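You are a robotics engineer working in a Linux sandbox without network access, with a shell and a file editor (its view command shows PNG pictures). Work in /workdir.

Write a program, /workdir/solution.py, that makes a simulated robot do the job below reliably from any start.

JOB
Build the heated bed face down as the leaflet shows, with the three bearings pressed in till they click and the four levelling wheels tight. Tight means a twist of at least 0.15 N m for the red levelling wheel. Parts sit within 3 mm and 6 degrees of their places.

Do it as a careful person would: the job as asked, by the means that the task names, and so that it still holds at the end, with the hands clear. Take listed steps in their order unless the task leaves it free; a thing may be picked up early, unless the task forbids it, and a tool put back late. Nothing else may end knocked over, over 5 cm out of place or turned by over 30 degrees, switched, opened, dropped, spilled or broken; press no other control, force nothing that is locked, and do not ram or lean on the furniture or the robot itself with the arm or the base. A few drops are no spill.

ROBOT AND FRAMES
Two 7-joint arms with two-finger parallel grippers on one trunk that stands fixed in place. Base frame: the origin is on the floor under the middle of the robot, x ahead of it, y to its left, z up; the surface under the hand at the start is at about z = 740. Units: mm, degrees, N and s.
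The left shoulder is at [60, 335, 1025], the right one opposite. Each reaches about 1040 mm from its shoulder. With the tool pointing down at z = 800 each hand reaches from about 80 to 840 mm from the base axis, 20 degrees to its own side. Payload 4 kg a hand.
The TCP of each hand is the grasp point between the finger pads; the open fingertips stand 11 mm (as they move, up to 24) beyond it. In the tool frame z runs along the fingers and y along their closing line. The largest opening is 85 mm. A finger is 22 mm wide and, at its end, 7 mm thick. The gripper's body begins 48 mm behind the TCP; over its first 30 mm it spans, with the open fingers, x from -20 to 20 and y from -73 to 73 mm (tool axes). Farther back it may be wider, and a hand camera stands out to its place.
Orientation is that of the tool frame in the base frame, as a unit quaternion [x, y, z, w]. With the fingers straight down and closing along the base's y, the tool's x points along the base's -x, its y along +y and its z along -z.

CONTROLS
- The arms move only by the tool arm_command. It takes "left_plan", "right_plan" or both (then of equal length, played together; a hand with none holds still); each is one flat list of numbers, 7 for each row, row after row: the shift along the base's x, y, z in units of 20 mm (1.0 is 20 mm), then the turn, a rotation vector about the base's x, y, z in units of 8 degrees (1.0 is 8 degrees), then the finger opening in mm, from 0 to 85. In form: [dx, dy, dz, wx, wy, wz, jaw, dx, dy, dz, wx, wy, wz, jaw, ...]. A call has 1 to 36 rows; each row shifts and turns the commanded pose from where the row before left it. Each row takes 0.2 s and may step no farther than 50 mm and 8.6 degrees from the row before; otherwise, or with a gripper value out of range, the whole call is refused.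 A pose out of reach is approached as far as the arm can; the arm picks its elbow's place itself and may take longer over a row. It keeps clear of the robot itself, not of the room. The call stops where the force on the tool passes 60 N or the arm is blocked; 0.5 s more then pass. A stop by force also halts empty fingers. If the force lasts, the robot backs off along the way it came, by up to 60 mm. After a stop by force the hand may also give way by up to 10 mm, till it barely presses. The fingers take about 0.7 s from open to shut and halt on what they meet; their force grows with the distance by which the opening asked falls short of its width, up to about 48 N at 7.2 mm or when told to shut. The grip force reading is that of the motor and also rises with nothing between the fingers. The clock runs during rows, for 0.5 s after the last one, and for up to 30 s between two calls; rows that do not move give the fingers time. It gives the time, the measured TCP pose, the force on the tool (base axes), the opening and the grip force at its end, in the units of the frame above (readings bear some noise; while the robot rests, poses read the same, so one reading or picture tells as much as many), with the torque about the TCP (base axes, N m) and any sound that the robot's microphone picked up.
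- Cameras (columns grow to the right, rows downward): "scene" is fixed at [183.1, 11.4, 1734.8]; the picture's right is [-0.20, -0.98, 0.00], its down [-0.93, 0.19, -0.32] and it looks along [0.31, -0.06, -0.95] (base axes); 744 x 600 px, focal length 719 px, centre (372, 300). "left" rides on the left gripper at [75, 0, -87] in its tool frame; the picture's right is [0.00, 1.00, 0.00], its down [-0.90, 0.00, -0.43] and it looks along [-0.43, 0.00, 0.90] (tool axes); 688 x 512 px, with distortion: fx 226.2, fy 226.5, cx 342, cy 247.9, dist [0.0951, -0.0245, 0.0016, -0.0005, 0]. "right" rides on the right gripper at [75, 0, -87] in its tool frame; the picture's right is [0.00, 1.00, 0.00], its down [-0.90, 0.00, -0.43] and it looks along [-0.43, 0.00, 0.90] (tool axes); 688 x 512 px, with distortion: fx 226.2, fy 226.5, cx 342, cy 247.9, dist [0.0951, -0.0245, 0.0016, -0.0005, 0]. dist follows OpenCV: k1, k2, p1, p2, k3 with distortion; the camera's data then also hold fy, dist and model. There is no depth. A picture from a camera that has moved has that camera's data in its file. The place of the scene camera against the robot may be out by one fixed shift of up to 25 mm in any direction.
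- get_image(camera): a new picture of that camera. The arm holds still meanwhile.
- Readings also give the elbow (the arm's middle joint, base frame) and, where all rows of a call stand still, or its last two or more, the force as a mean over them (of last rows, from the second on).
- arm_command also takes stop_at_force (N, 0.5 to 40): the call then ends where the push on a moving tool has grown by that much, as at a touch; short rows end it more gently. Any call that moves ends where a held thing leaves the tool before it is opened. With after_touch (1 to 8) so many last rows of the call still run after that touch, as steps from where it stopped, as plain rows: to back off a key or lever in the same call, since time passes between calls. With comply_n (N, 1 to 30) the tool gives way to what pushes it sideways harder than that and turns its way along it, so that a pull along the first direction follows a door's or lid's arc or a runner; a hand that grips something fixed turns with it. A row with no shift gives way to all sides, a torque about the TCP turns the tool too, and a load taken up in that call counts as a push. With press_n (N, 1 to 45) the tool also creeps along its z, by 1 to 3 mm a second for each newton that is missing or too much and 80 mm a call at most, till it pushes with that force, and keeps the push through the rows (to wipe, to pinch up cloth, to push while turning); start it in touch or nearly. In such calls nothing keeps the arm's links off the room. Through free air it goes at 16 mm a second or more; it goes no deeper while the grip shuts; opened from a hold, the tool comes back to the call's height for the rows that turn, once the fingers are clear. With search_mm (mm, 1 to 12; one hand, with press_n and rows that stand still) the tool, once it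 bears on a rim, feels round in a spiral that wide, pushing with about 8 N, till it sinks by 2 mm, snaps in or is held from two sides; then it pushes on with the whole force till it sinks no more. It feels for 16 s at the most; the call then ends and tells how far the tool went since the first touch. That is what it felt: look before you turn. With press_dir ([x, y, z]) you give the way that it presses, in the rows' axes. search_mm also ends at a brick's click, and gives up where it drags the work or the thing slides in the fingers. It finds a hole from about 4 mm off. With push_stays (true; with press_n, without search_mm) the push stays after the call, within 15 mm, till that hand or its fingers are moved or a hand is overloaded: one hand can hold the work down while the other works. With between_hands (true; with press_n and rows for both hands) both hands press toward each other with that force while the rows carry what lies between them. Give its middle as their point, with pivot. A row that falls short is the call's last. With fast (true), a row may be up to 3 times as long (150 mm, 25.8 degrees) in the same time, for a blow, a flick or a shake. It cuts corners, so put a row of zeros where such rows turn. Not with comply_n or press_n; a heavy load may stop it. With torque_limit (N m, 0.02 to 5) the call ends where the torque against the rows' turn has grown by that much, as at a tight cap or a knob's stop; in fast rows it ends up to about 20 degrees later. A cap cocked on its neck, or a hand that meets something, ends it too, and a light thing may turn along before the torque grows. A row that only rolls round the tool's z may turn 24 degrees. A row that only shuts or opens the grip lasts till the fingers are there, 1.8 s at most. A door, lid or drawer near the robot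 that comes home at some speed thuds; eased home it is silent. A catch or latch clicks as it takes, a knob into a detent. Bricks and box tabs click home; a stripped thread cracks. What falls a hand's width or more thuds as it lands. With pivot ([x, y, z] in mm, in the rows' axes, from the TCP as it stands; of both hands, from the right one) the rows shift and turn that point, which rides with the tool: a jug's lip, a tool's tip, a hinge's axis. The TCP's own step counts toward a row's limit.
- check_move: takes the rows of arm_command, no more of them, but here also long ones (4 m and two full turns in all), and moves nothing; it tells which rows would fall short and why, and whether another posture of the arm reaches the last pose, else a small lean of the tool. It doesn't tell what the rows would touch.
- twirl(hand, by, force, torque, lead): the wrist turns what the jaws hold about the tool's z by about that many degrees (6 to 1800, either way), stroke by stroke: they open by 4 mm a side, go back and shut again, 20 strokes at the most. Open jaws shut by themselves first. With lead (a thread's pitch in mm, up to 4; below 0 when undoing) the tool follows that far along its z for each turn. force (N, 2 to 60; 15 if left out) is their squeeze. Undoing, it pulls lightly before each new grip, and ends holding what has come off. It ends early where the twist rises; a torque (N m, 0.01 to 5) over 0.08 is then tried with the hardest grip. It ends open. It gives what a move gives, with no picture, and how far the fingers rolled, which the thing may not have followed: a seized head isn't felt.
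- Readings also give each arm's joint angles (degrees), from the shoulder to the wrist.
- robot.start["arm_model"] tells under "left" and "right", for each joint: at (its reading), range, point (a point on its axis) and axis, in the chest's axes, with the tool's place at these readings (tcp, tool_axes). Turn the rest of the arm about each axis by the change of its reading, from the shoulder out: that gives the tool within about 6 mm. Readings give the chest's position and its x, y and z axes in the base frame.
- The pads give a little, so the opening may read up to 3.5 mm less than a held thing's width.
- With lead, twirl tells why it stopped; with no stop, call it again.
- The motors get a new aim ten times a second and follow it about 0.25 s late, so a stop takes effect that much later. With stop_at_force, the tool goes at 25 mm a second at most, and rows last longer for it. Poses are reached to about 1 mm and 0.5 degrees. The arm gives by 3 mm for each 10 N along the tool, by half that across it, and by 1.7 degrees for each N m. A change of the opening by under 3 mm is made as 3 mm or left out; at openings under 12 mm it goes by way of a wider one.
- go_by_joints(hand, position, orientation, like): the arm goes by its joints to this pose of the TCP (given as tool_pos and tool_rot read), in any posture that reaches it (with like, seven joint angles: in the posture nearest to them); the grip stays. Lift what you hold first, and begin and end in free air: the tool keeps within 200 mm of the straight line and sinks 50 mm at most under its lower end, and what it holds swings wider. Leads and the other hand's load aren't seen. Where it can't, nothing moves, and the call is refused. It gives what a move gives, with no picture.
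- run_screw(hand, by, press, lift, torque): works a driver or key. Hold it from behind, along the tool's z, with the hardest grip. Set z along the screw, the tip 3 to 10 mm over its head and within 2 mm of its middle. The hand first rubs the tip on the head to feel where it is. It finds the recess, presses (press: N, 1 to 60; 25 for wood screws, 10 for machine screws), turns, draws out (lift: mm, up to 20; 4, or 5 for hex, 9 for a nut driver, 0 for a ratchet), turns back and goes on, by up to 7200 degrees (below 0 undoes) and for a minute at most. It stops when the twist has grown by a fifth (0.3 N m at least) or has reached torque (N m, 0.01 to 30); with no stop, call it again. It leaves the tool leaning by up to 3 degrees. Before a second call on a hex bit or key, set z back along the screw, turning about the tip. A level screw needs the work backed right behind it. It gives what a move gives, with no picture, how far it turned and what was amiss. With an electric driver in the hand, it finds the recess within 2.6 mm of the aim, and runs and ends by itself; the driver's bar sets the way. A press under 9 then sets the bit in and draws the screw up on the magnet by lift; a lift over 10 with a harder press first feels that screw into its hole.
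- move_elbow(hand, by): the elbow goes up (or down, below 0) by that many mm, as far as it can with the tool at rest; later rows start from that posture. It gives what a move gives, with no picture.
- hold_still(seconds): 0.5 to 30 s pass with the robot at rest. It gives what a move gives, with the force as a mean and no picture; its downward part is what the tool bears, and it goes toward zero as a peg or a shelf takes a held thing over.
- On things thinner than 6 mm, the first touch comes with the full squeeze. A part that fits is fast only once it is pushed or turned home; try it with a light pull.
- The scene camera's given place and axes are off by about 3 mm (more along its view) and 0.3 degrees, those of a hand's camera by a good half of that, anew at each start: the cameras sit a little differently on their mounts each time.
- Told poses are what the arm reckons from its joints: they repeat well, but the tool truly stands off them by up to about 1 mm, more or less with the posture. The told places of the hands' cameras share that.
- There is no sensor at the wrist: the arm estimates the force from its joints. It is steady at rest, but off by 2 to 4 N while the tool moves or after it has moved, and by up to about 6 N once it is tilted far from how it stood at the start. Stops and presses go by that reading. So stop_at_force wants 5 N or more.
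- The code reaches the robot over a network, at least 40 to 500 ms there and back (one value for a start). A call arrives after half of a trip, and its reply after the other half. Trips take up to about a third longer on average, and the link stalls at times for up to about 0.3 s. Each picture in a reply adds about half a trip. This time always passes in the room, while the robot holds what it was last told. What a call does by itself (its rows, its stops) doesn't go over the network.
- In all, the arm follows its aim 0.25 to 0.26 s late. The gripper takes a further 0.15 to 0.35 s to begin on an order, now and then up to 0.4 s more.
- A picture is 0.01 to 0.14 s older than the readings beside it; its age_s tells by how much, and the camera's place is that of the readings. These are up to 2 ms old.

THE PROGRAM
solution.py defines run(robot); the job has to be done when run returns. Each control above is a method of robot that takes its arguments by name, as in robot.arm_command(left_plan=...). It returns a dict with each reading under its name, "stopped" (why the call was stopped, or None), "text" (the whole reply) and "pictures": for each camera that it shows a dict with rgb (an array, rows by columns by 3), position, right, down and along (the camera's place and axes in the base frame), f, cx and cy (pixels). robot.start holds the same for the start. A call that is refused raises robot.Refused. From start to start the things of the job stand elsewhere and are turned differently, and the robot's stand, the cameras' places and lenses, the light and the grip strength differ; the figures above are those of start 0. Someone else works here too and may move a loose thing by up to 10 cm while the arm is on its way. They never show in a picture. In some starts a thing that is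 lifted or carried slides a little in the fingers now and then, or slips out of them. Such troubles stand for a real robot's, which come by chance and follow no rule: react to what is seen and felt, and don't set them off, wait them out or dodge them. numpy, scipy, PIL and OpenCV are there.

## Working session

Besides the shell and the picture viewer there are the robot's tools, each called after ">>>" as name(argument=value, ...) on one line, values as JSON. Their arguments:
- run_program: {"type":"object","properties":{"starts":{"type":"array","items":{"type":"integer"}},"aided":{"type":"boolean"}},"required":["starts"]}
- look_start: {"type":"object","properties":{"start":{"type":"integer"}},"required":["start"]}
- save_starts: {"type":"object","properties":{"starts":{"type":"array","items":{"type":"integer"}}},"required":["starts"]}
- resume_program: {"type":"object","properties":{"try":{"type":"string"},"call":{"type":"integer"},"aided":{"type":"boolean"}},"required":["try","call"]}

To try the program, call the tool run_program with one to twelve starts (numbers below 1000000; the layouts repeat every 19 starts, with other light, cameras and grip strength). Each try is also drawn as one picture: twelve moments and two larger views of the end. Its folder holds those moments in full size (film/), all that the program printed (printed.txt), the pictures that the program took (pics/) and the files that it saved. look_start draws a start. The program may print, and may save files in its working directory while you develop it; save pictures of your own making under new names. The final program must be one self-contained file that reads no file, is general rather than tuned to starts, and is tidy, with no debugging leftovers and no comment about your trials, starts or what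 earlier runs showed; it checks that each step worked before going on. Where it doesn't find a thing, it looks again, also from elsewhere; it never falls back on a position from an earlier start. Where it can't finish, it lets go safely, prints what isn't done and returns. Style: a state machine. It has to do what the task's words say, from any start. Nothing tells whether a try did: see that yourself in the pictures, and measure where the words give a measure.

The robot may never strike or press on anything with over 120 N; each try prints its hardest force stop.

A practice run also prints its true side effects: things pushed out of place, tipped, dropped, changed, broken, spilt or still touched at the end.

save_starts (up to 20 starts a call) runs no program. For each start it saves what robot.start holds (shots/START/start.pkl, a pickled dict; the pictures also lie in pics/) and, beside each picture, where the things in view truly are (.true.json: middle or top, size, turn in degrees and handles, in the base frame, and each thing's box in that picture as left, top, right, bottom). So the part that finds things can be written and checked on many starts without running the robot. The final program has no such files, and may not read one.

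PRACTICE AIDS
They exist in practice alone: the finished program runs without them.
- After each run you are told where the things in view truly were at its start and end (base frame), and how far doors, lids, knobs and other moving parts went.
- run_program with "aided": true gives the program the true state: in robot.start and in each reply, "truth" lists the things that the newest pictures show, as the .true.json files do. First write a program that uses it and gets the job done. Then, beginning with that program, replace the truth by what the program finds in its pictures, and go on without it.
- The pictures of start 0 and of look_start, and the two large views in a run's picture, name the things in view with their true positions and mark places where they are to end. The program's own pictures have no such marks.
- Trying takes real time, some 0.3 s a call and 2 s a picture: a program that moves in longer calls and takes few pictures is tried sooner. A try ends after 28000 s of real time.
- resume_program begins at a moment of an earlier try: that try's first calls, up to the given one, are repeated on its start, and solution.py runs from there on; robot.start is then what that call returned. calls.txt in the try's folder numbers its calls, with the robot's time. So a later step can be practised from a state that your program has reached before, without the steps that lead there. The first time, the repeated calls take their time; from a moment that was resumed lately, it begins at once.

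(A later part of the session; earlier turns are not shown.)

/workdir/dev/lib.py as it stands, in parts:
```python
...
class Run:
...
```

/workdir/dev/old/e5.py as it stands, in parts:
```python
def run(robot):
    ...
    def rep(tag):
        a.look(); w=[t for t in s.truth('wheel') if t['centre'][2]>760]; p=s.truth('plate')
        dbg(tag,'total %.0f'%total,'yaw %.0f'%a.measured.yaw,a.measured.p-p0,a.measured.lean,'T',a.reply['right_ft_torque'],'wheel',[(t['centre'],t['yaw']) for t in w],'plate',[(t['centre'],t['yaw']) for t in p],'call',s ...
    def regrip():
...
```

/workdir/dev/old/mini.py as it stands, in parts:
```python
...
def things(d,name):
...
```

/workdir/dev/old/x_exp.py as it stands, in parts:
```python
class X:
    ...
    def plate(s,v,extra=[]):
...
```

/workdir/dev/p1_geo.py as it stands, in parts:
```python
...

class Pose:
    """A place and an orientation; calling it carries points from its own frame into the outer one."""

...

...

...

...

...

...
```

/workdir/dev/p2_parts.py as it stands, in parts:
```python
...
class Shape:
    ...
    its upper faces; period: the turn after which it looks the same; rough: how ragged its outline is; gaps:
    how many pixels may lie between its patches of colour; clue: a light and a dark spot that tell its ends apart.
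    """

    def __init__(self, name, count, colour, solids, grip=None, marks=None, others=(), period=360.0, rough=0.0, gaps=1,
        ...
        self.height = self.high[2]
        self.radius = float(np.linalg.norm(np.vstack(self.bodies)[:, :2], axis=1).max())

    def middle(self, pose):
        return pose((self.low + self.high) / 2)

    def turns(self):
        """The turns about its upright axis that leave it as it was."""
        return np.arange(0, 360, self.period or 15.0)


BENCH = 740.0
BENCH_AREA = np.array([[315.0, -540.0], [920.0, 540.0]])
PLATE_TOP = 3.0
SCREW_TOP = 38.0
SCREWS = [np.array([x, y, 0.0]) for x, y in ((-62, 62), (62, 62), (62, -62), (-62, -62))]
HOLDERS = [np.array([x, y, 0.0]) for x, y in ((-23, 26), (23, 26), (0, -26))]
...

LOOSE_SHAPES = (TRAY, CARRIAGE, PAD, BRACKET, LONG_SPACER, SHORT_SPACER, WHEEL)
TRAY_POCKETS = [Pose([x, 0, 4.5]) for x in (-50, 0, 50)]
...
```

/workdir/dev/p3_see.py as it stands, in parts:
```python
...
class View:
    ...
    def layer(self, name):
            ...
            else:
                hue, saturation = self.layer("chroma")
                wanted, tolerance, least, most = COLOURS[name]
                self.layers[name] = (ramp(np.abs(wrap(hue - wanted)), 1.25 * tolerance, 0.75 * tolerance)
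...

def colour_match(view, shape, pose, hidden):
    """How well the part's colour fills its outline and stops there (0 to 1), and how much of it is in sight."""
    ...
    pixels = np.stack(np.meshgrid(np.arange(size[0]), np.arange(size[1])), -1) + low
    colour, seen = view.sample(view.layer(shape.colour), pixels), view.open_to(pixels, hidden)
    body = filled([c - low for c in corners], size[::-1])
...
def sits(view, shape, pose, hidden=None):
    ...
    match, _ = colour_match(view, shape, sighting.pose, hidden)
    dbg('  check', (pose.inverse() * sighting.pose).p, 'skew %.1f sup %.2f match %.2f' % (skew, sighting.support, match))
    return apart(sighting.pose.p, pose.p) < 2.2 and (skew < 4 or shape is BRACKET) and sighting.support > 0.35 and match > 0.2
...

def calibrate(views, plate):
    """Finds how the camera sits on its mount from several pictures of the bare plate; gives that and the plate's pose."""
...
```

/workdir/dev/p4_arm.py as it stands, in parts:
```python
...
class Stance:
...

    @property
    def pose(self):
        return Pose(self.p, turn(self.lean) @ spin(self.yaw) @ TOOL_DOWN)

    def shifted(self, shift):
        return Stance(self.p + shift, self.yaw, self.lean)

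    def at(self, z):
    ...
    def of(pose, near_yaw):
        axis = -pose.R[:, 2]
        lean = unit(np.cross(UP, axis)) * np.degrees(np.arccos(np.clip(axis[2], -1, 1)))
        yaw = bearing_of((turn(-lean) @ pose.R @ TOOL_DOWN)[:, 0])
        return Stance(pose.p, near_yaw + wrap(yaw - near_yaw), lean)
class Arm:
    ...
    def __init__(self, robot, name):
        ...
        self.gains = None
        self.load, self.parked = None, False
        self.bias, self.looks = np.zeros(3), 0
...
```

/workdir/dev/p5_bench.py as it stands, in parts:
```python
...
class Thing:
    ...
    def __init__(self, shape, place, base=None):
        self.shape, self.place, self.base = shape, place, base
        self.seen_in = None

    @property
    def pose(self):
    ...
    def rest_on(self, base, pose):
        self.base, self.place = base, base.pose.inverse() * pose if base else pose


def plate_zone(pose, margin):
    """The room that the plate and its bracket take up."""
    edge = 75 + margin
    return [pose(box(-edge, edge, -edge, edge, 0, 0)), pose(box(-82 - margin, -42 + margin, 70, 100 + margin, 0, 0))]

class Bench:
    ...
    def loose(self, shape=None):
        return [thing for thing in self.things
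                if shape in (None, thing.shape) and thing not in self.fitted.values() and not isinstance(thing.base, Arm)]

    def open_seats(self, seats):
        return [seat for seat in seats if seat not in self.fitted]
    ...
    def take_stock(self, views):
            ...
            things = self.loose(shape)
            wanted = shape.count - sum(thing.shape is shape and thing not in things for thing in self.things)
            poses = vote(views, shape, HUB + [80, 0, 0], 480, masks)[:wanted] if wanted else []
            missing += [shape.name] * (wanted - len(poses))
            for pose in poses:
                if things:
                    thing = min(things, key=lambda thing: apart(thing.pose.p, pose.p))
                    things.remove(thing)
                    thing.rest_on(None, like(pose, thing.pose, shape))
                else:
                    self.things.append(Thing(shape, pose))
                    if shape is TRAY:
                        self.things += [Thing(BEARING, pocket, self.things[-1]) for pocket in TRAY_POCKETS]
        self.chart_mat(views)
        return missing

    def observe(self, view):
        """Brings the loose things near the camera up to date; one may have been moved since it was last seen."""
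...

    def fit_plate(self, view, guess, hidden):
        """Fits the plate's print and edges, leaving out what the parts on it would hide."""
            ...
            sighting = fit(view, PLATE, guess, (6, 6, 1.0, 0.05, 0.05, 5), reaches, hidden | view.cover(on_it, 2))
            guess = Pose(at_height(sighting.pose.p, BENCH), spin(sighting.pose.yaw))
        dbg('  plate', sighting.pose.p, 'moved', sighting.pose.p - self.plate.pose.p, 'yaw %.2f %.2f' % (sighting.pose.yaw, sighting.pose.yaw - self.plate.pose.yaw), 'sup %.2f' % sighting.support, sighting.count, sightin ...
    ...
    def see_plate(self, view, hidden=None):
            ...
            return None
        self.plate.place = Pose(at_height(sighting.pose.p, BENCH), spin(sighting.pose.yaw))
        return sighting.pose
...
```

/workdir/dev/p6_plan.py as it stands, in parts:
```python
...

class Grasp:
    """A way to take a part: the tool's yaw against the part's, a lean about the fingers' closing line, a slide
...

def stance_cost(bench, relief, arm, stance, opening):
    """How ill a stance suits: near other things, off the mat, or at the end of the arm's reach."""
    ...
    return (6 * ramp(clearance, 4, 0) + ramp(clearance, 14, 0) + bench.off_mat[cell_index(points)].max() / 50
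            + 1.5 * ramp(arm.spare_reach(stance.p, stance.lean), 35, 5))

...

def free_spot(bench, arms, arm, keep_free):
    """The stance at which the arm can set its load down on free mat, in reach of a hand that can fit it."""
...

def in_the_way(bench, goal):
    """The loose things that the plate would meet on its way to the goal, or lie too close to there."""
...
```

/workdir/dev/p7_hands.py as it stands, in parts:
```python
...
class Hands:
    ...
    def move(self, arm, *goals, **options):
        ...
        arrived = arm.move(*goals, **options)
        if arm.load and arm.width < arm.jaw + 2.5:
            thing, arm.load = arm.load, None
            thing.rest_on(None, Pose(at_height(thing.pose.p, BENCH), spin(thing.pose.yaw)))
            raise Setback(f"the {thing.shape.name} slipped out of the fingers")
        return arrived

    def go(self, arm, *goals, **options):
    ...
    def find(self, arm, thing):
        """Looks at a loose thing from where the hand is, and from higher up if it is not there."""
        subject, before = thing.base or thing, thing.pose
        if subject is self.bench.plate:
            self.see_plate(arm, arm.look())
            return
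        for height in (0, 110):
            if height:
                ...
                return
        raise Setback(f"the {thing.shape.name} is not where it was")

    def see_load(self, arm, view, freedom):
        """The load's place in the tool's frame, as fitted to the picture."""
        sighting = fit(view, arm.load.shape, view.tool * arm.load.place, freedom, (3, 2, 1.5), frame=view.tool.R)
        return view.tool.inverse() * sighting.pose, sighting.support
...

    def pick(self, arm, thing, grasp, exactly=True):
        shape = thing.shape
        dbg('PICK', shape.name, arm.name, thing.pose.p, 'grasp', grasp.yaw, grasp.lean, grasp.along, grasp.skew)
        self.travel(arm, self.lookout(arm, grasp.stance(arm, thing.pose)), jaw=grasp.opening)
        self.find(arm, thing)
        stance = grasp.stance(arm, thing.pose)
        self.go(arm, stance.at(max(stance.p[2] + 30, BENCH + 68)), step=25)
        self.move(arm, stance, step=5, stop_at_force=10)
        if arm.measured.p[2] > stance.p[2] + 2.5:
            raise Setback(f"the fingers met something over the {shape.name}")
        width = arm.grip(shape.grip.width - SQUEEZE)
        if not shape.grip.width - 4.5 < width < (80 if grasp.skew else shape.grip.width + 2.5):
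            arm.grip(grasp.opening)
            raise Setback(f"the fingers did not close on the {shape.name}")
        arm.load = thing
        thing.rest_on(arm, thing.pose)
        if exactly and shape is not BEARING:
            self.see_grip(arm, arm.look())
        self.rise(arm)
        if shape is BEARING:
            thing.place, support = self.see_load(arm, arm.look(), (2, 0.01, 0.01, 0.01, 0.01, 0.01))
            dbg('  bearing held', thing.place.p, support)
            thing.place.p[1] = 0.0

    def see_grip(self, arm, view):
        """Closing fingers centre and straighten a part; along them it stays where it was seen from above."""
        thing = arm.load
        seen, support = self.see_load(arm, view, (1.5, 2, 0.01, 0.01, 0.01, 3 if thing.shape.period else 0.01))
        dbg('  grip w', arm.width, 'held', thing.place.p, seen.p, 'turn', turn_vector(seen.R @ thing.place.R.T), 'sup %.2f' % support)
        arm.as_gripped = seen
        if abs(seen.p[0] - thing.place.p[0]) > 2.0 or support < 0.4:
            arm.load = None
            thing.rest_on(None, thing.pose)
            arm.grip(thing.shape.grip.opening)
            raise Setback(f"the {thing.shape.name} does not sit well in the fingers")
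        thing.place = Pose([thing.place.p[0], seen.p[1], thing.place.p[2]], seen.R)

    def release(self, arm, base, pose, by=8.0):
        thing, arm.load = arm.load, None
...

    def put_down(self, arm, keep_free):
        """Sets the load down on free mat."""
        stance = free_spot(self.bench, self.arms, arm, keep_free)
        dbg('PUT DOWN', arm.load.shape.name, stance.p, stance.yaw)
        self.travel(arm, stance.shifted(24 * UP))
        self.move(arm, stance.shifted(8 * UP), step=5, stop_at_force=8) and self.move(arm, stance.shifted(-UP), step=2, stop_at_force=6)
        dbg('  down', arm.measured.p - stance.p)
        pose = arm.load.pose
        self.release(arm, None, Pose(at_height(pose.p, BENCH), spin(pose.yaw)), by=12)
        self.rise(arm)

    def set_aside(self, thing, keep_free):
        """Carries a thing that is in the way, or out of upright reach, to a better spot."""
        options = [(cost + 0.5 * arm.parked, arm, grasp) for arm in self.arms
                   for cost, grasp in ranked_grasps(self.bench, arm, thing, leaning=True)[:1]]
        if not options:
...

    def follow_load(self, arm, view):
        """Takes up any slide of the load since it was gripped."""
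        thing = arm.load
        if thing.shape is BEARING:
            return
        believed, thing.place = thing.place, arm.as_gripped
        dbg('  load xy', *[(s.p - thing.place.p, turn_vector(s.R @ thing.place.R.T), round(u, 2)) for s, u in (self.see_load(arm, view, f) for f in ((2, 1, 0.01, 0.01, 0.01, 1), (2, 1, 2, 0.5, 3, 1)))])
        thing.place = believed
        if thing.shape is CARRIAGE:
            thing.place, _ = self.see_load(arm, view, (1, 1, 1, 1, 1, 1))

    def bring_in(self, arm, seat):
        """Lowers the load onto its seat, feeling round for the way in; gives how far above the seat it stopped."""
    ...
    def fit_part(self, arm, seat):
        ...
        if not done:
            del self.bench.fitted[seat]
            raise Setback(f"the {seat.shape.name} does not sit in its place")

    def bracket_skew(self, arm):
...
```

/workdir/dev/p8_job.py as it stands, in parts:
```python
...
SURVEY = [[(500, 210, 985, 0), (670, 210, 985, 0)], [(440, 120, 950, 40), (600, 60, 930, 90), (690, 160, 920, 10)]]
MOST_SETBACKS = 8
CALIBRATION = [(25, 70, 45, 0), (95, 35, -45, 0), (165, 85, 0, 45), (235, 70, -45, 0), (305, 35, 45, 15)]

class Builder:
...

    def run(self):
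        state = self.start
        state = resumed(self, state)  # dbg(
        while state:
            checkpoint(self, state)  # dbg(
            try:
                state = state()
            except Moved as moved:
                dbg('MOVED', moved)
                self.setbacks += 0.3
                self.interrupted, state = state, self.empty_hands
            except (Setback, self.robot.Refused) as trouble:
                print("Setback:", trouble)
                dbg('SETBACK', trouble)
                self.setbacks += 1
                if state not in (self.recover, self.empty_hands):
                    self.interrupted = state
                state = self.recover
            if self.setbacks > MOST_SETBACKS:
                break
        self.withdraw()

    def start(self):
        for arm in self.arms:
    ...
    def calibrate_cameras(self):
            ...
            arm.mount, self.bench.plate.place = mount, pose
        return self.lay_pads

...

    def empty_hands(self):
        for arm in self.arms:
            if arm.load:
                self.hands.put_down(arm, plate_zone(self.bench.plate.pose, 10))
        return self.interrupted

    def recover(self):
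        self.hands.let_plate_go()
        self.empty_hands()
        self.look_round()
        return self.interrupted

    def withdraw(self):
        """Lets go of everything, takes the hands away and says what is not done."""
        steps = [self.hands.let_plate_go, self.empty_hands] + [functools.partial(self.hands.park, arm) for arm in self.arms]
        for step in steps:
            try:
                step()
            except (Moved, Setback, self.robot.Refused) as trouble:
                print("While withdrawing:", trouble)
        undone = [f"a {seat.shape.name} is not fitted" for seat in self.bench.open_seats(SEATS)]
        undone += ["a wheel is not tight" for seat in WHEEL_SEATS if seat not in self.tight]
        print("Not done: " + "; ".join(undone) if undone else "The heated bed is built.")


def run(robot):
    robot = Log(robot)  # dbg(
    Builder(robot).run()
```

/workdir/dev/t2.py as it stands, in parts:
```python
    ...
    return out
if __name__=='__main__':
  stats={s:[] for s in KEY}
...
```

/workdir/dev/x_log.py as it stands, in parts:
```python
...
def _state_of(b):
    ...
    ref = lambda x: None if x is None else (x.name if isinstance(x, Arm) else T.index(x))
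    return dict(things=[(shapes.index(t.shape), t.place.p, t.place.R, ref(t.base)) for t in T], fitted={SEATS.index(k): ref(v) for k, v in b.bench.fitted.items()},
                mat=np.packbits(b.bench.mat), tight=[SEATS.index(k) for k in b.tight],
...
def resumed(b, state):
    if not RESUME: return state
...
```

```bash
cd /workdir/dev; mkdir -p old/v019; cp p*.py x_log.py old/v019/; python3 - <<'EOF'
import re
def sub(f,a,b,n=1):
    s=open(f).read(); assert s.count(a)>=1,(f,a); 
    if n==1: assert s.count(a)==1,(f,a,s.count(a))
    open(f,'w').write(s.replace(a,b))
def between(f,a,b,new):
    s=open(f).read(); i=s.index(a); j=s.index(b,i) if b else len(s); open(f,'w').write(s[:i]+new+s[j:])

# geometry
sub('p1_geo.py','''    @property
    def tilt(self):
        return float(np.degrees(np.arccos(np.clip(self.R[2, 2], -1, 1))))
''','''    @property
    def lean(self):
        return lean_of(self.R[:, 2])

    def levelled(self, z):
        return Pose(at_height(self.p, z), spin(self.yaw))
''')
sub('p1_geo.py','''class Pose:''','''def lean_of(axis):
    """The turn about a level axis that takes the upright to this one."""
    return unit(np.cross(UP, axis)) * np.degrees(np.arccos(np.clip(axis[2], -1, 1)))


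class Pose:''')
sub('p4_arm.py','''        axis = -pose.R[:, 2]
        lean = unit(np.cross(UP, axis)) * np.degrees(np.arccos(np.clip(axis[2], -1, 1)))
''','''        lean = lean_of(-pose.R[:, 2])
''')

# parts
sub('p2_parts.py','''    how many pixels may lie between its patches of colour; clue: a light and a dark spot that tell its ends apart.
''','''    how many pixels may lie between its patches of colour; clue: a light and a dark spot that tell its ends apart.
    rests are the shapes that it has when it lies on one side or another, its upright self first.
''')
sub('p2_parts.py','''        self.radius = float(np.linalg.norm(np.vstack(self.bodies)[:, :2], axis=1).max())
''','''        self.radius = float(np.linalg.norm(np.vstack(self.bodies)[:, :2], axis=1).max())
        self.upright, self.rests = self, [self]

    def may_tip(self, angle, width, turns, period):
        """Adds a rest in which the part has tipped over about its y axis; it is then gripped along that axis."""
        solids = [solid @ turn([0, angle, 0]).T for solid in self.solids]
        low, high = np.vstack(solids).min(0), np.vstack(solids).max(0)
        solids = [solid - at_height((low + high) / 2, low[2]) for solid in solids]
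        self.rests.append(Shape(self.name, 0, self.colour, solids, Grip(width, (0, 0, 2), turns), period=period))
        self.rests[-1].upright = self

    @property
    def tipped(self):
        return self.upright is not self
''')
sub('p2_parts.py','''LOOSE_SHAPES =''','''LONG_SPACER.may_tip(90, 16, (0, 180), 180.0)
SHORT_SPACER.may_tip(90, 16, (0, 180), 180.0)
BEARING.may_tip(90, 15, ALL_ROUND, 0.0)
BRACKET.may_tip(-90, 52, (0,), 360.0)
BRACKET.may_tip(90, 52, (180,), 360.0)
BRACKET.may_tip(180, 52, (0, 180), 360.0)

LOOSE_SHAPES =''')

# seeing
sub('p3_see.py','''            else:
                hue, saturation = self.layer("chroma")''','''            elif name == "midtone":
                light, mat = self.layer("light"), self.layer("mat")
                share = light * (mat.sum() + 1) / ((light * mat).sum() + 150)
                self.layers[name] = ramp(share, 0.42, 0.55) * ramp(share, 1.2, 1.05)
            else:
                hue, saturation = self.layer("chroma")''')
sub('p3_see.py','''def calibrate(views, plate):''','''class Silhouettes:
    """One part's colour in several pictures, from which its pose in space can be told however it lies."""

    def __init__(self, views, layers, masks):
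        self.views, self.layers, self.masks = views, layers, [mask | view.hidden for view, mask in zip(views, masks)]
        self.worths = [np.where(mask, 0, 2 * layer - 1) for layer, mask in zip(layers, self.masks)]

    def spots(self, shape, near, radius):
        """The middles of the places that show the colour from all sides."""
        steps = np.arange(-radius, radius + 1, 4.0)
        points = np.stack(np.meshgrid(near[0] + steps, near[1] + steps, BENCH + np.arange(4, 50, 4.0)), -1)
        sights, votes = 0.7, 0.0
        for view, layer, mask in zip(self.views, self.layers, self.masks):
            pixels = view.project(points.reshape(len(steps), -1, 3))
            seen = view.open_to(pixels, mask)
            sights, votes = sights + seen, votes + seen * view.sample(cv2.GaussianBlur(layer, (0, 0), 2.0), pixels)
        weights = ndimage.uniform_filter((votes / sights).reshape(points.shape[:3]), 3, mode="nearest") ** 4
        points, weights = points[weights > 0.02], weights[weights > 0.02]
        spots = []
        while len(points) and len(spots) < 5:
            spot = points[np.argmax(weights * np.exp(-np.linalg.norm((points - near)[:, :2], axis=1) / radius))]
            for _ in range(4):
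                close = np.linalg.norm((points - spot)[:, :2], axis=1) < shape.radius + 4
                spot = np.average(points[close], 0, weights[close])
            spots.append(spot)
            points, weights = points[~close], weights[~close]
        return spots

    def gain(self, shape, pose):
        """How many pixels of the colour the part would cover, less the others that it would."""
        total = 0.0
        for view, worth in zip(self.views, self.worths):
            corners = [view.project(pose(solid)) for solid in shape.solids]
            low = np.clip(np.vstack(corners).min(0).astype(int), 0, np.array(view.size) - 1)
            high = np.maximum(np.vstack(corners).max(0).astype(int), low) + 2
            window = worth[low[1]:high[1], low[0]:high[0]]
            total += window[filled([c - low for c in corners], window.shape)].sum()
        return total

    def settle(self, shape, spot):
        """The best pose of one rest near the spot, and its gain; a level part on the bench is the likeliest."""
        middle = np.vstack(shape.solids).mean(0)

        def posed(x):
            R = turn([x[3], x[4], 0]) @ spin(x[5])
            return Pose(x[:3] - R @ middle, R)

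        def merit(x):
            pose = posed(x)
            sunk = max(BENCH - pose(np.vstack(shape.solids))[:, 2].min(), 0)
            gain, tilt = self.gain(shape, pose), np.hypot(x[3], x[4])
            return gain - abs(gain) * (0.002 * tilt + 0.02 * sunk + (tilt > 50))

        starts = [np.r_[spot, 0, 0, yaw] for yaw in np.arange(0, max(shape.period, 1), 15)]
        results = []
        for x in sorted(starts, key=merit)[-2:]:
            best = merit(x)
            for size in (6, 3, 1.5, 0.7, 0.35):
                moves = np.diag([size, size, size, 3 * size, 3 * size, 3 * size])
                for _ in range(8):
                    before = best
                    for move in np.vstack([moves, -moves]):
                        best, x = max((best, x), (merit(x + move), x + move), key=lambda trial: trial[0])
                    if best == before:
                        break
            results.append((best, posed(x)))
        return max(results, key=lambda result: result[0])

    def match(self, shape, pose):
        """How well the colour fills the part's outlines and stops there (0 to 1)."""
        matches = np.array([colour_match(view, shape, pose, mask, layer) for view, layer, mask in zip(self.views, self.layers, self.masks)])
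        return float(matches[:, 0] @ matches[:, 1] / max(matches[:, 1].sum(), 1.5))

    def find(self, shape, near, radius):
        """The best match, rest and pose of the part within a radius of a place."""
        finds = [(0.0, shape, None)]
        for spot in self.spots(shape, near, radius):
            _, pose, rest = max(((*self.settle(rest, spot), rest) for rest in shape.rests), key=lambda result: result[0])
            finds.append((self.match(rest, pose), rest, pose))
            dbg('  spot', spot, shape.rests.index(rest), rest.middle(pose), 'yaw %.0f' % pose.yaw, pose.lean, 'match %.2f' % finds[-1][0])
        return max(finds, key=lambda find: find[0])


def calibrate(views, plate):''')
sub('p3_see.py','def colour_match(view, shape, pose, hidden):','def colour_match(view, shape, pose, hidden, layer=None):')
sub('p3_see.py','colour, seen = view.sample(view.layer(shape.colour), pixels), view.open_to(pixels, hidden)','colour, seen = view.sample(view.layer(shape.colour) if layer is None else layer, pixels), view.open_to(pixels, hidden)')

# bench
sub('p5_bench.py','''        self.seen_in = None

''','''        self.seen_in, self.astray = None, False

''')
sub('p5_bench.py','''        self.base, self.place = base, base.pose.inverse() * pose if base else pose
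''','''        self.base, self.place = base, base.pose.inverse() * pose if base else pose

    def lose(self):
        """It is somewhere near its last place, but nobody knows where or which side up."""
        self.rest_on(None, self.pose.levelled(BENCH))
        self.shape, self.astray = self.shape.upright, True
''')
sub('p5_bench.py','if shape in (None, thing.shape) and thing','if shape in (None, thing.shape.upright) and thing')
sub('p5_bench.py','''    def open_seats(self, seats):''','''    def astray(self):
        return [thing for thing in self.things if thing.astray]

    def open_seats(self, seats):''')
between('p5_bench.py','''            wanted = shape.count''','''        self.chart_mat(views)
        return missing''','''            wanted = shape.count - sum(thing.shape is shape and thing not in things for thing in self.things)
            poses = vote(views, shape, HUB + [80, 0, 0], 480, masks)[:wanted] if wanted else []
            missing += [shape.name] * (wanted - len(poses))
            while things and poses:
                thing, pose = min(itertools.product(things, poses), key=lambda pair: apart(pair[0].pose.p, pair[1].p))
                things.remove(thing)
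                poses.remove(pose)
                thing.shape, thing.astray = shape, False
                thing.rest_on(None, like(pose, thing.pose, shape))
            for thing in things if shape.grip else []:
                thing.lose()
            for pose in poses:
                self.things.append(Thing(shape, pose))
                if shape is TRAY:
                    self.things += [Thing(BEARING, pocket, self.things[-1]) for pocket in TRAY_POCKETS]
''')
sub('p5_bench.py','''    def fit_plate(self''','''    def silhouettes(self, views, thing):
        """The thing's colour in the pictures, without its known fellows. Among grey things only its tone tells it."""
        shape, layers = thing.shape.upright, []
        greys = [body for other in self.things + [self.plate] if other.shape in (PLATE, CARRIAGE, TRAY) for body in other.bodies()]
        for view in views:
            dull = view.cover(greys, 3) & (shape.colour in ("pale", "grey"))
            layers.append(view.layer(shape.colour) * np.where(dull, view.layer("midtone"), np.float32(1)))
        fellows = [other for other in self.things if other.shape is shape and not other.astray]
        return Silhouettes(views, layers, [self.masked(view, fellows) for view in views])

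    def fit_plate(self''')
sub('p5_bench.py',"guess = Pose(at_height(sighting.pose.p, BENCH), spin(sighting.pose.yaw))","guess = sighting.pose.levelled(BENCH)")
sub('p5_bench.py',"self.plate.place = Pose(at_height(sighting.pose.p, BENCH), spin(sighting.pose.yaw))","self.plate.place = sighting.pose.levelled(BENCH)")

# planning
between('p6_plan.py','class Grasp:','def stance_cost','''RIGHTING_LEANS = (-20.0, 55.0)


class Grasp:
    """A way to take a part: the tool's yaw against the part's, a lean about the fingers' closing line, a slide
    along the part, and a skew that the closing fingers take out by turning the part."""

    def __init__(self, shape, yaw, lean=0.0, along=0.0, skew=0.0):
        self.shape, self.yaw, self.lean, self.along, self.skew = shape, yaw, lean, along, skew
        self.opening = 85.0 if skew else shape.grip.opening
        self.awkwardness = abs(lean - RIGHTING_LEANS[0] * shape.tipped) / 8 + abs(along) / 15 + abs(skew) / 6

    def stance(self, arm, pose):
        yaw = (pose.yaw if self.shape.period else 0.0) + self.yaw
        lean = turn(self.lean * heading(yaw + self.skew + 90))
        tip = spin(pose.yaw) @ self.shape.grip.tip + self.along * heading(yaw)
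        tip[2] = max(tip[2], 2 + 11 * abs(np.sin(np.radians(self.lean))))
        tool = Pose(tip + lean @ UP * finger_reach(self.shape.grip.width), lean @ spin(yaw + self.skew) @ TOOL_DOWN)
        return arm.stance_for(Pose(pose.p, turn(pose.lean)) * tool)


def all_grasps(shape, leaning):
    if shape.tipped:
        return [Grasp(shape, yaw, lean, -4.0) for yaw in shape.grip.turns for lean in (0, -10, -20, -30)]
    leans = (0, 10, -10, 17, -17, 24, -24, 30, -30, 36, -36) if leaning else (0,)
    slides = (0, 15, -15, 30, -30) if leaning and shape is PAD else (0,)
    skews = (0, 15, -15, 28, -28, 40, -40) if leaning and shape is PAD else (0,)
    return [Grasp(shape, *way) for way in itertools.product(shape.grip.turns, leans, slides, skews)]


''')
sub('p6_plan.py','''            + 1.5 * ramp(arm.spare_reach(stance.p, stance.lean), 35, 5))''','''            + 6 * ramp(points[:, 2].min() - BENCH, 0, -3) + 1.5 * ramp(arm.spare_reach(stance.p, stance.lean), 35, 5))''')
between('p6_plan.py','def free_spot','def in_the_way','''def setting_down(thing, yaw):
    """The tool's pose that sets its load down on the hub: level, or swung upright if it had tipped over."""
    R = spin(yaw) @ thing.place.R.T
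    if thing.shape.tipped:
        R = turn(RIGHTING_LEANS[1] * heading(yaw + 90)) @ spin(yaw) @ TOOL_DOWN
    load = thing.place(np.vstack(thing.shape.bodies)) @ R.T
    return Pose(HUB - at_height(load.mean(0), load[:, 2].min()), R)


def free_spot(bench, arms, arm, keep_free):
    """The stance at which the arm can set its load down on free mat, in reach of a hand that can fit it."""
    thing, relief, opening = arm.load, bench.relief(), round(arm.load.shape.grip.opening)
    taken = footprints([body for other in bench.things + [bench.plate] if other is not thing for body in other.bodies()])
    room = distance_from(taken | footprints(keep_free) | ~bench.mat)
    seats = [bench.plate.pose(seat.place.p) for seat in bench.open_seats(SEATS) if seat.shape is thing.shape.upright]
    served = {other: sum(other.spare_reach(seat) > 10 for seat in seats) / max(len(seats), 1) for other in arms}
    spots = HUB + list(itertools.product(np.arange(-200, 201, 10.0), np.arange(-300, 301, 10.0), [0.0]))
    spots = np.array([spot for spot in spots if arm.spare_reach(spot) > 25])
    unhandy = [4 * (1 - max(served[other] for other in arms if other.spare_reach(spot) > 25)) + apart(spot, thing.pose.p) / 150
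               for spot in spots]
    outward, (row, column), options = unit((spots - arm.shoulder) * [1, 1, 0]), cell_index(HUB), []
    for yaw in range(0, 360, 15):
        tool = setting_down(thing, yaw)
        solids = [tool(thing.place(body)) for body in thing.shape.bodies] + [tool(solid) for solid in gripper_solids(opening)]
        shadow = footprints([solid for solid in solids if solid[:, 2].min() < BENCH + 15])
        margins = cv2.erode(room, shadow[row - 55:row + 56, column - 55:column + 56].astype(np.uint8))[cell_index(spots)]
        # The wrist takes the steep lean of a righting only sideways.
        costs = unhandy + 4 * ramp(margins, 22, 2) + 12 * (margins < 2) + thing.shape.tipped * 20 * ramp(abs(outward @ heading(yaw)), 0.2, 0.6)
        for k in np.argsort(costs)[:12]:
            stance = arm.stance_for(tool.moved(spots[k] - HUB))
            options.append((costs[k] + stance_cost(bench, relief, arm, stance, opening) + abs(stance.yaw - arm.aim.yaw) / 200, stance))
    cost, stance = min(options, key=lambda option: option[0])
    dbg('  spot cost', cost)
    if cost == np.inf:
        raise Setback("there is no free spot on the mat")
    return stance


''')

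# hands
sub('p7_hands.py','''        if arm.load and arm.width < arm.jaw + 2.5:
            thing, arm.load = arm.load, None
            thing.rest_on(None, Pose(at_height(thing.pose.p, BENCH), spin(thing.pose.yaw)))
            raise Setback(f"the {thing.shape.name} slipped out of the fingers")
        return arrived
''','''        if arm.load and (arm.width < arm.jaw + 2.5 or "left the tool" in str(arm.reply["stopped"])):
            thing, arm.load = arm.load, None
            self.give_up(arm, thing, "slipped out of the fingers")
        return arrived

    def give_up(self, arm, thing, why):
        """Opens the fingers on a thing that has to be looked for again."""
        arm.load = None
        thing.lose()
        arm.grip(max(arm.jaw, arm.width + 12))
        raise Setback(f"the {thing.shape.name} {why}")
''')
sub('p7_hands.py','''            thing, arm.load = arm.load, None
            self.give_up(arm, thing, "slipped out''','''            self.give_up(arm, arm.load, "slipped out''')
sub('p7_hands.py','''        raise Setback(f"the {thing.shape.name} is not where it was")
''','''        if subject is thing:
            thing.lose()
        raise Setback(f"the {subject.shape.name} is not where it was")

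    def over_mat(self, arm, stance):
        """The stance, drawn toward the hub as far as the arm's reach and the mat's edge ask."""
        for part in np.linspace(0, 1, 16):
            nearer = stance.shifted(part * at_height(HUB - stance.p, 0))
            if arm.can_take(nearer) and self.bench.off_mat[cell_index(nearer.p)] < 10:
                break
        return nearer

    def look_from_all_sides(self, site, height):
        tours = []
        for arm in self.arms:
            for yaw in np.linspace(*arm.yaw_range(site), 14)[1:-1]:
                wished = [Stance(at_height(site + ahead * heading(yaw) + aside * heading(yaw + 90), CRUISE + height), yaw)
                          for ahead, aside in np.array([(-60, 70), (-60, -70), (55, -60), (55, 60)]) * (1 + height / 250) + (60, 0)]
                tour = [self.over_mat(arm, stance) for stance in wished]
                cost = sum(apart(a.p, b.p) for a, b in zip(wished, tour)) + abs(yaw - arm.aim.yaw) / 4 + 60 * arm.parked
                tours.append((cost if all(map(arm.can_take, tour)) else np.inf, arm, tour))
        _, arm, tour = min(tours, key=lambda option: option[0])
        self.travel(arm, tour[0], jaw=85)
        views = [arm.look()]
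        for stance in tour[1:]:
            self.go(arm, stance)
            views.append(arm.look())
        return views

    def locate(self, thing):
        """Looks for a thing that is astray, first from high up and then closely; tells whether it was found."""
        site = thing.pose.p
        for height, radius, least in ((110, 200, 0.25), (0, 28, 0.35)):
            views = self.look_from_all_sides(site, height)
            for view in views[:2] if apart(site, self.bench.plate.pose.p) < 150 else []:
                self.bench.see_plate(view)
            match, rest, pose = self.bench.silhouettes(views, thing).find(thing.shape.upright, site, radius)
            dbg('LOCATE', thing.shape.name, height, site, 'match %.2f' % match, [(t['centre'], t['yaw'], t['tilt']) for t in self.robot.truth or [] if thing.shape.name in t['name']])
            if match < least:
                return False
            site = rest.middle(pose)
        if np.linalg.norm(pose.lean) < 8:
            lowest = site[2] - rest.height / 2
            pose = Pose(site - spin(pose.yaw) @ (rest.low + rest.high) / 2, spin(pose.yaw))
            pose = pose.levelled(BENCH if lowest < BENCH + 2 else pose.p[2])
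        thing.shape = rest
        thing.rest_on(None, pose)
        return True
''')
between('p7_hands.py','    def pick(self','    def release(self','''    def pick(self, arm, thing, grasp, exactly=True):
        shape = thing.shape
        dbg('PICK', shape.name, arm.name, thing.pose.p, 'grasp', grasp.yaw, grasp.lean, grasp.along, grasp.skew)
        self.travel(arm, self.lookout(arm, grasp.stance(arm, thing.pose)), jaw=grasp.opening)
        if not thing.astray:
            self.find(arm, thing)
        stance = grasp.stance(arm, thing.pose)
        self.go(arm, stance.at(max(stance.p[2] + 30, BENCH + 68)), step=25)
        self.move(arm, stance, step=5, stop_at_force=10)
        if arm.measured.p[2] - stance.p[2] > (max(2.5, shape.height - shape.grip.tip[2] - 6) if thing.astray else 2.5):
            self.give_up(arm, thing, "cannot be reached round")
        width = arm.grip(shape.grip.width - SQUEEZE)
        if not shape.grip.width - 4.5 < width < (80 if grasp.skew else shape.grip.width + 2.5):
            self.give_up(arm, thing, "is not between the fingers")
        arm.load = thing
        thing.rest_on(arm, thing.pose)
        if exactly and shape is not BEARING:
            self.see_grip(arm, arm.look())
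        self.rise(arm)
        if exactly and shape is BEARING:
            thing.place, support = self.see_load(arm, arm.look(), (2, 0.01, 0.01, 0.01, 0.01, 0.01))
            dbg('  bearing held', thing.place.p, support)
            thing.place.p[1] = 0.0
            arm.as_gripped = thing.place

    def see_grip(self, arm, view):
        """Closing fingers centre and straighten a part; along them, the look from above still has a say."""
        thing = arm.load
        seen, support = self.see_load(arm, view, (1.5, 2, 0.01, 0.01, 0.01, 3 if thing.shape.period else 0.01))
        dbg('  grip w', arm.width, 'held', thing.place.p, seen.p, 'turn', turn_vector(seen.R @ thing.place.R.T), 'sup %.2f' % support)
        if abs(seen.p[0] - thing.place.p[0]) > 3.0 or support < 0.4:
            self.give_up(arm, thing, "does not sit well in the fingers")
        arm.as_gripped = seen
        thing.place = Pose([0.3 * thing.place.p[0] + 0.7 * seen.p[0], seen.p[1], thing.place.p[2]], seen.R)

''')
between('p7_hands.py','    def put_down(self','    def set_aside(self','''    def put_down(self, arm, keep_free):
        """Sets the load down on free mat. One that had tipped over rocks upright when it is let go."""
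        stance = free_spot(self.bench, self.arms, arm, keep_free)
        dbg('PUT DOWN', arm.load.shape.name, stance.p, stance.yaw, stance.lean)
        self.travel(arm, stance.shifted(24 * UP))
        if self.move(arm, stance.shifted(8 * UP), step=5, stop_at_force=8):
            self.move(arm, stance.shifted(-3 * UP), step=2, stop_at_force=6)
        dbg('  down', arm.measured.p - stance.p, arm.reply[arm.name + '_joint angles'])
        thing = self.release(arm, None, arm.load.pose.levelled(BENCH), by=12)
        thing.astray = False
        if thing.shape.tipped:
            thing.lose()
        self.rise(arm)

''')
between('p7_hands.py','    def follow_load(self','    def bring_in(self','''    def follow_load(self, arm, view):
        """A load may slide down in the fingers; the picture tells by how much since it was gripped."""
        thing = arm.load
        believed, thing.place = thing.place, arm.as_gripped
        seen, support = self.see_load(arm, view, (0.05, 0.3, 3, 0.01, 0.01, 0.01))
        slide = (seen.p - arm.as_gripped.p) * UP * (support > 0.5 and abs(seen.p[2] - arm.as_gripped.p[2]) > 1.3)
        dbg('  slide', seen.p - arm.as_gripped.p, 'sup %.2f' % support, 'TAKEN' * bool(slide.any()))
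        thing.place, arm.as_gripped = believed.moved(slide), arm.as_gripped.moved(slide)
        if thing.shape is CARRIAGE:
            thing.place, _ = self.see_load(arm, view, (1, 1, 1, 1, 1, 1))

''')
sub('p7_hands.py','freedom, (3, 2, 1.5), frame=view.tool.R)','freedom, (4, 3, 2, 1.5), frame=view.tool.R)')
sub('p7_hands.py','''            del self.bench.fitted[seat]
            raise Setback(f"the {seat.shape.name} does not sit in its place")
''','''            self.give_up(arm, self.bench.fitted.pop(seat), "does not sit in its place")

    def fell_home(self, thing):
        """Whether a thing that was astray lies on a seat of its own; if so, it counts as fitted."""
        for seat in self.bench.open_seats(SEATS):
            offset = (self.bench.plate.pose * seat.place).inverse() * thing.pose
            skew = abs(wrap(offset.yaw, seat.shape.period)) if seat.shape.period else 0.0
            if seat.shape is thing.shape and np.all(np.abs(offset.p) < (1.8, 1.8, 3)) and skew < 5 and not thing.pose.lean.any():
                arm = max(self.arms, key=lambda arm: min(arm.spare_reach(thing.pose.p), 30) - 10 * arm.parked)
                if seat.shape is not BEARING or self.press_with_fingertips(arm, seat):
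                    self.bench.fitted[seat], thing.astray = thing, False
                    thing.rest_on(self.bench.plate, self.bench.plate.pose * seat.place)
                    return True
        return False
''')
sub('p7_hands.py','''        subject, before = thing.base or thing, thing.pose
        if subject is self.bench.plate:
            self.see_plate(arm, arm.look())
            return
''','''        subject, before = thing.base or thing, thing.pose
''')
sub('p4_arm.py','self.load, self.parked = None, False','self.load, self.as_gripped, self.parked = None, None, False')

# job
between('p8_job.py','    def run(self):','    def start(self):','''    def run(self):
        state = self.start
        state = resumed(self, state)  # dbg(
        for _ in range(MOST_STEPS):
            if state not in (self.empty_hands, self.recover, self.look_again, self.retrieve):
                self.interrupted = state
            checkpoint(self, state)  # dbg(
            try:
                state = state()
            except Moved as moved:
                dbg('MOVED', moved)
                state = self.empty_hands
            except (Setback, self.robot.Refused) as trouble:
                print("Setback:", trouble)
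                dbg('SETBACK', trouble)
                self.setbacks += 1
                state = self.recover
            if state is None or self.setbacks > MOST_SETBACKS:
                break
        self.withdraw()

''')
sub('p8_job.py','MOST_SETBACKS = 8\n','MOST_SETBACKS = 12\nMOST_STEPS = 150\n')
between('p8_job.py','    def empty_hands(self):','    def withdraw(self):','''    def empty_hands(self):
        for arm in self.arms:
            if arm.load:
                self.hands.put_down(arm, plate_zone(self.bench.plate.pose, 10))
        return self.retrieve

    def recover(self):
        self.hands.let_plate_go()
        self.empty_hands()
        return self.retrieve if self.bench.astray() else self.look_again

    def look_again(self):
        self.look_round()
        return self.retrieve

    def retrieve(self):
        """Finds a part that has fallen or was knocked, and stands it on free mat unless it lies well."""
        if not self.bench.astray():
            return self.interrupted
        thing = self.bench.astray()[0]
        if not self.hands.locate(thing):
            self.setbacks += 1
            return self.look_again
        if self.bench.lies_well(thing):
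            thing.astray = False
        elif not self.hands.fell_home(thing):
            self.hands.set_aside(thing, plate_zone(self.bench.plate.pose, 10))
        return self.retrieve

''')
sub('p5_bench.py','''    def open_seats(self, seats):''','''    def lies_well(self, thing):
        """Whether it stands upright on the bench itself, clear of the other things."""
        others = footprints([body for other in self.things + [self.plate] if other is not thing for body in other.bodies()])
        level = not thing.shape.tipped and not thing.pose.lean.any() and thing.pose.p[2] == BENCH
        return level and not (grown(others, 2) & footprints(thing.bodies())).any()

    def open_seats(self, seats):''')
EOF
cat > x_sab.py <<'EOF'


MOST_SETBACKS = 40; MOST_STEPS = 300
SAB = dict(rng=None, armed=None, done=set(), modes=('rise', 'mid', 'mid', 'over', 'over'), share=1.0, only=None)
_pick0, _send0 = Hands.pick, Arm.send
def _pick(self, arm, thing, grasp, exactly=True):
    if SAB['rng'] is None: SAB['rng'] = np.random.default_rng(int(abs(self.robot.start['left_tool_pos'][0] * 1000 + self.robot.start['right_tool_pos'][1] * 10)))
    SAB['armed'] = None
    if exactly and thing not in SAB['done'] and (SAB['only'] is None or thing.shape in SAB['only']):
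        SAB['done'].add(thing)
        if SAB['rng'].random() < SAB['share']: SAB['armed'] = str(SAB['rng'].choice(SAB['modes']))
    return _pick0(self, arm, thing, grasp, exactly)
def _send(self, rows, goal, **options):
    mode = SAB['armed']
    if mode and self.load:
        d = np.sum([r[:3] for r in rows], 0) * 20; n = len(rows); k = None
        if mode == 'rise' and d[2] > 30: k = 0; rows = [np.r_[r[:3] * SAB['rng'].uniform(0.3, 1), r[3:]] for r in rows]
        if mode == 'mid' and np.hypot(*d[:2]) > 40: k = int(SAB['rng'].integers(0, n))
        if mode == 'over' and np.hypot(*d[:2]) > 40: k = max(n - int(SAB['rng'].integers(1, 4)), 0)
        if k is not None:
            SAB['armed'] = None; dbg('SABOTAGE', mode, self.load.shape.name, k, n)
            rows = [np.r_[r[:6], self.jaw + (24 if i >= k + (mode == 'rise') else 0)] for i, r in enumerate(rows[:k + 4])]
            _send0(self, rows + [np.r_[[0] * 6, self.jaw + 24]], goal); self.aim = self.measured
            reply = _send0(self, [[0] * 6 + [self.jaw]], self.aim); reply['stopped'] = 'the held thing left the tool'; return reply
    return _send0(self, rows, goal, **options)
Hands.pick, Arm.send = _pick, _send
EOF
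sed -i 's/shapes.index(t.shape)/shapes.index(t.shape.upright)/' x_log.py
cat > t11.py <<'EOF'
from lib import *
import time,re
# Silhouettes on the calibration views of a run: every loose thing near the plate against the truth
def dbg(*a):
    if os.environ.get('V'): print(*a)
shapes = [PLATE, PAD, BRACKET, LONG_SPACER, SHORT_SPACER, CARRIAGE, WHEEL, BEARING, TRAY]
def bench_of(run,call):
    s=pickle.load(open(f'/workdir/runs/{run}/states.pkl','rb'))[call][1]; B=Bench()
    T=[Thing(shapes[k],Pose(p,R)) for k,p,R,b in s['things']]
    for t,(k,p,R,b) in zip(T,s['things']): t.base=None if b is None else T[b]
    B.plate,B.things=T[0],T[1:]; B.fitted={SEATS[k]:T[v] for k,v in s['fitted'].items()}; return B
if __name__=='__main__':
  for run in sys.argv[1:]:
    R=Run('/workdir/runs/'+run); S=pickle.load(open(f'/workdir/runs/{run}/states.pkl','rb'))
    c1=min(k for k,v in S.items() if v[0]=='lay_pads'); views=[R.view(i) for i in R.pics if i<=c1][-10:]
    B=bench_of(run,c1)
    for t in B.things:
        vs=[v for v in views if share_in_sight(v,t.shape,t.pose)>0.9 and np.linalg.norm(v.camera.p-t.pose.p)<300][:4]
        if not t.shape.grip or len(vs)<3: continue
        t.astray=True; t0=time.time(); m,rest,pose=B.silhouettes(vs,t).find(t.shape,t.pose.p+[20,-15,0],60); t.astray=False
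        if pose is None: print(run,t.shape.name,'NONE'); continue
        print(run,t.shape.name,len(vs),'rest',t.shape.rests.index(rest),'err',rest.middle(pose)-t.shape.middle(t.pose),'yaw %.0f'%wrap(pose.yaw-t.pose.yaw,t.shape.period or 1e-3),'lean',pose.lean[:2],'match %.2f'%m,'%.1fs'%(time.time()-t0))
EOF
bash mk.sh x_sab.py; python3 t11.py 019_start3 019_start8 019_start11
```

```text
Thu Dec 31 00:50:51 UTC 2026
019_start3 bearing 4 rest 0 err [-3.34  7.84 -9.81] yaw 6 lean [0.   1.05] match 0.60 1.0s
019_start3 cable bracket 4 rest 0 err [2.93 2.53 5.56] yaw -5 lean [6.9 2.1] match 0.88 1.2s
019_start3 long spacer 4 rest 0 err [-2.39  2.73  1.79] yaw -0 lean [-23.55 -10.05] match 0.93 0.9s
019_start3 short spacer 3 rest 1 err [-1.38  1.94  1.52] yaw 0 lean [ 4.8 -4.2] match 0.85 0.4s
019_start3 levelling wheel 4 rest 0 err [-1.28  0.47  1.05] yaw -0 lean [8.7  1.05] match 0.98 0.9s
019_start3 levelling wheel 4 rest 0 err [1.31 1.03 1.76] yaw -0 lean [-7.65 -6.9 ] match 0.86 0.7s
019_start8 bearing 4 rest 1 err [ 4.21 -5.8   7.26] yaw -55 lean [ 29.4  -14.55] match 0.46 0.9s
019_start8 cork pad 3 rest 0 err [ 1.01 -1.03 -0.08] yaw -0 lean [0. 0.] match 0.96 0.4s
019_start8 cable bracket 3 rest 0 err [-0.72  1.86  5.81] yaw -3 lean [-6.3  6.9] match 0.89 1.3s
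019_start8 levelling wheel 4 rest 0 err [-2.42  0.04 -5.45] yaw 0 lean [ -3.45 -12.45] match 0.58 0.4s
019_start8 levelling wheel 4 rest 0 err [ 1.64 -1.22  0.68] yaw 0 lean [ 5.25 -4.2 ] match 0.96 0.6s
019_start11 bearing 4 rest 0 err [ 7.65 -7.77  6.67] yaw 0 lean [0.   1.05] match 0.56 1.0s
019_start11 carriage 4 rest 0 err [ 0.95 -1.69  0.55] yaw 1 lean [-2.1   3.45] match 0.86 0.8s
019_start11 long spacer 4 rest 0 err [-2.4  -0.37 -2.24] yaw -0 lean [-6.9  10.05] match 0.93 0.8s
019_start11 short spacer 4 rest 0 err [-1.5  -1.06  0.  ] yaw -0 lean [ 3.45 45.  ] match 0.81 0.9s
019_start11 levelling wheel 4 rest 0 err [ 2.1  -4.36 -3.21] yaw 0 lean [3.15 3.15] match 0.97 0.5s
019_start11 levelling wheel 4 rest 0 err [-2.18  0.37  0.93] yaw -0 lean [ 4.2 -9. ] match 0.97 0.6s
```

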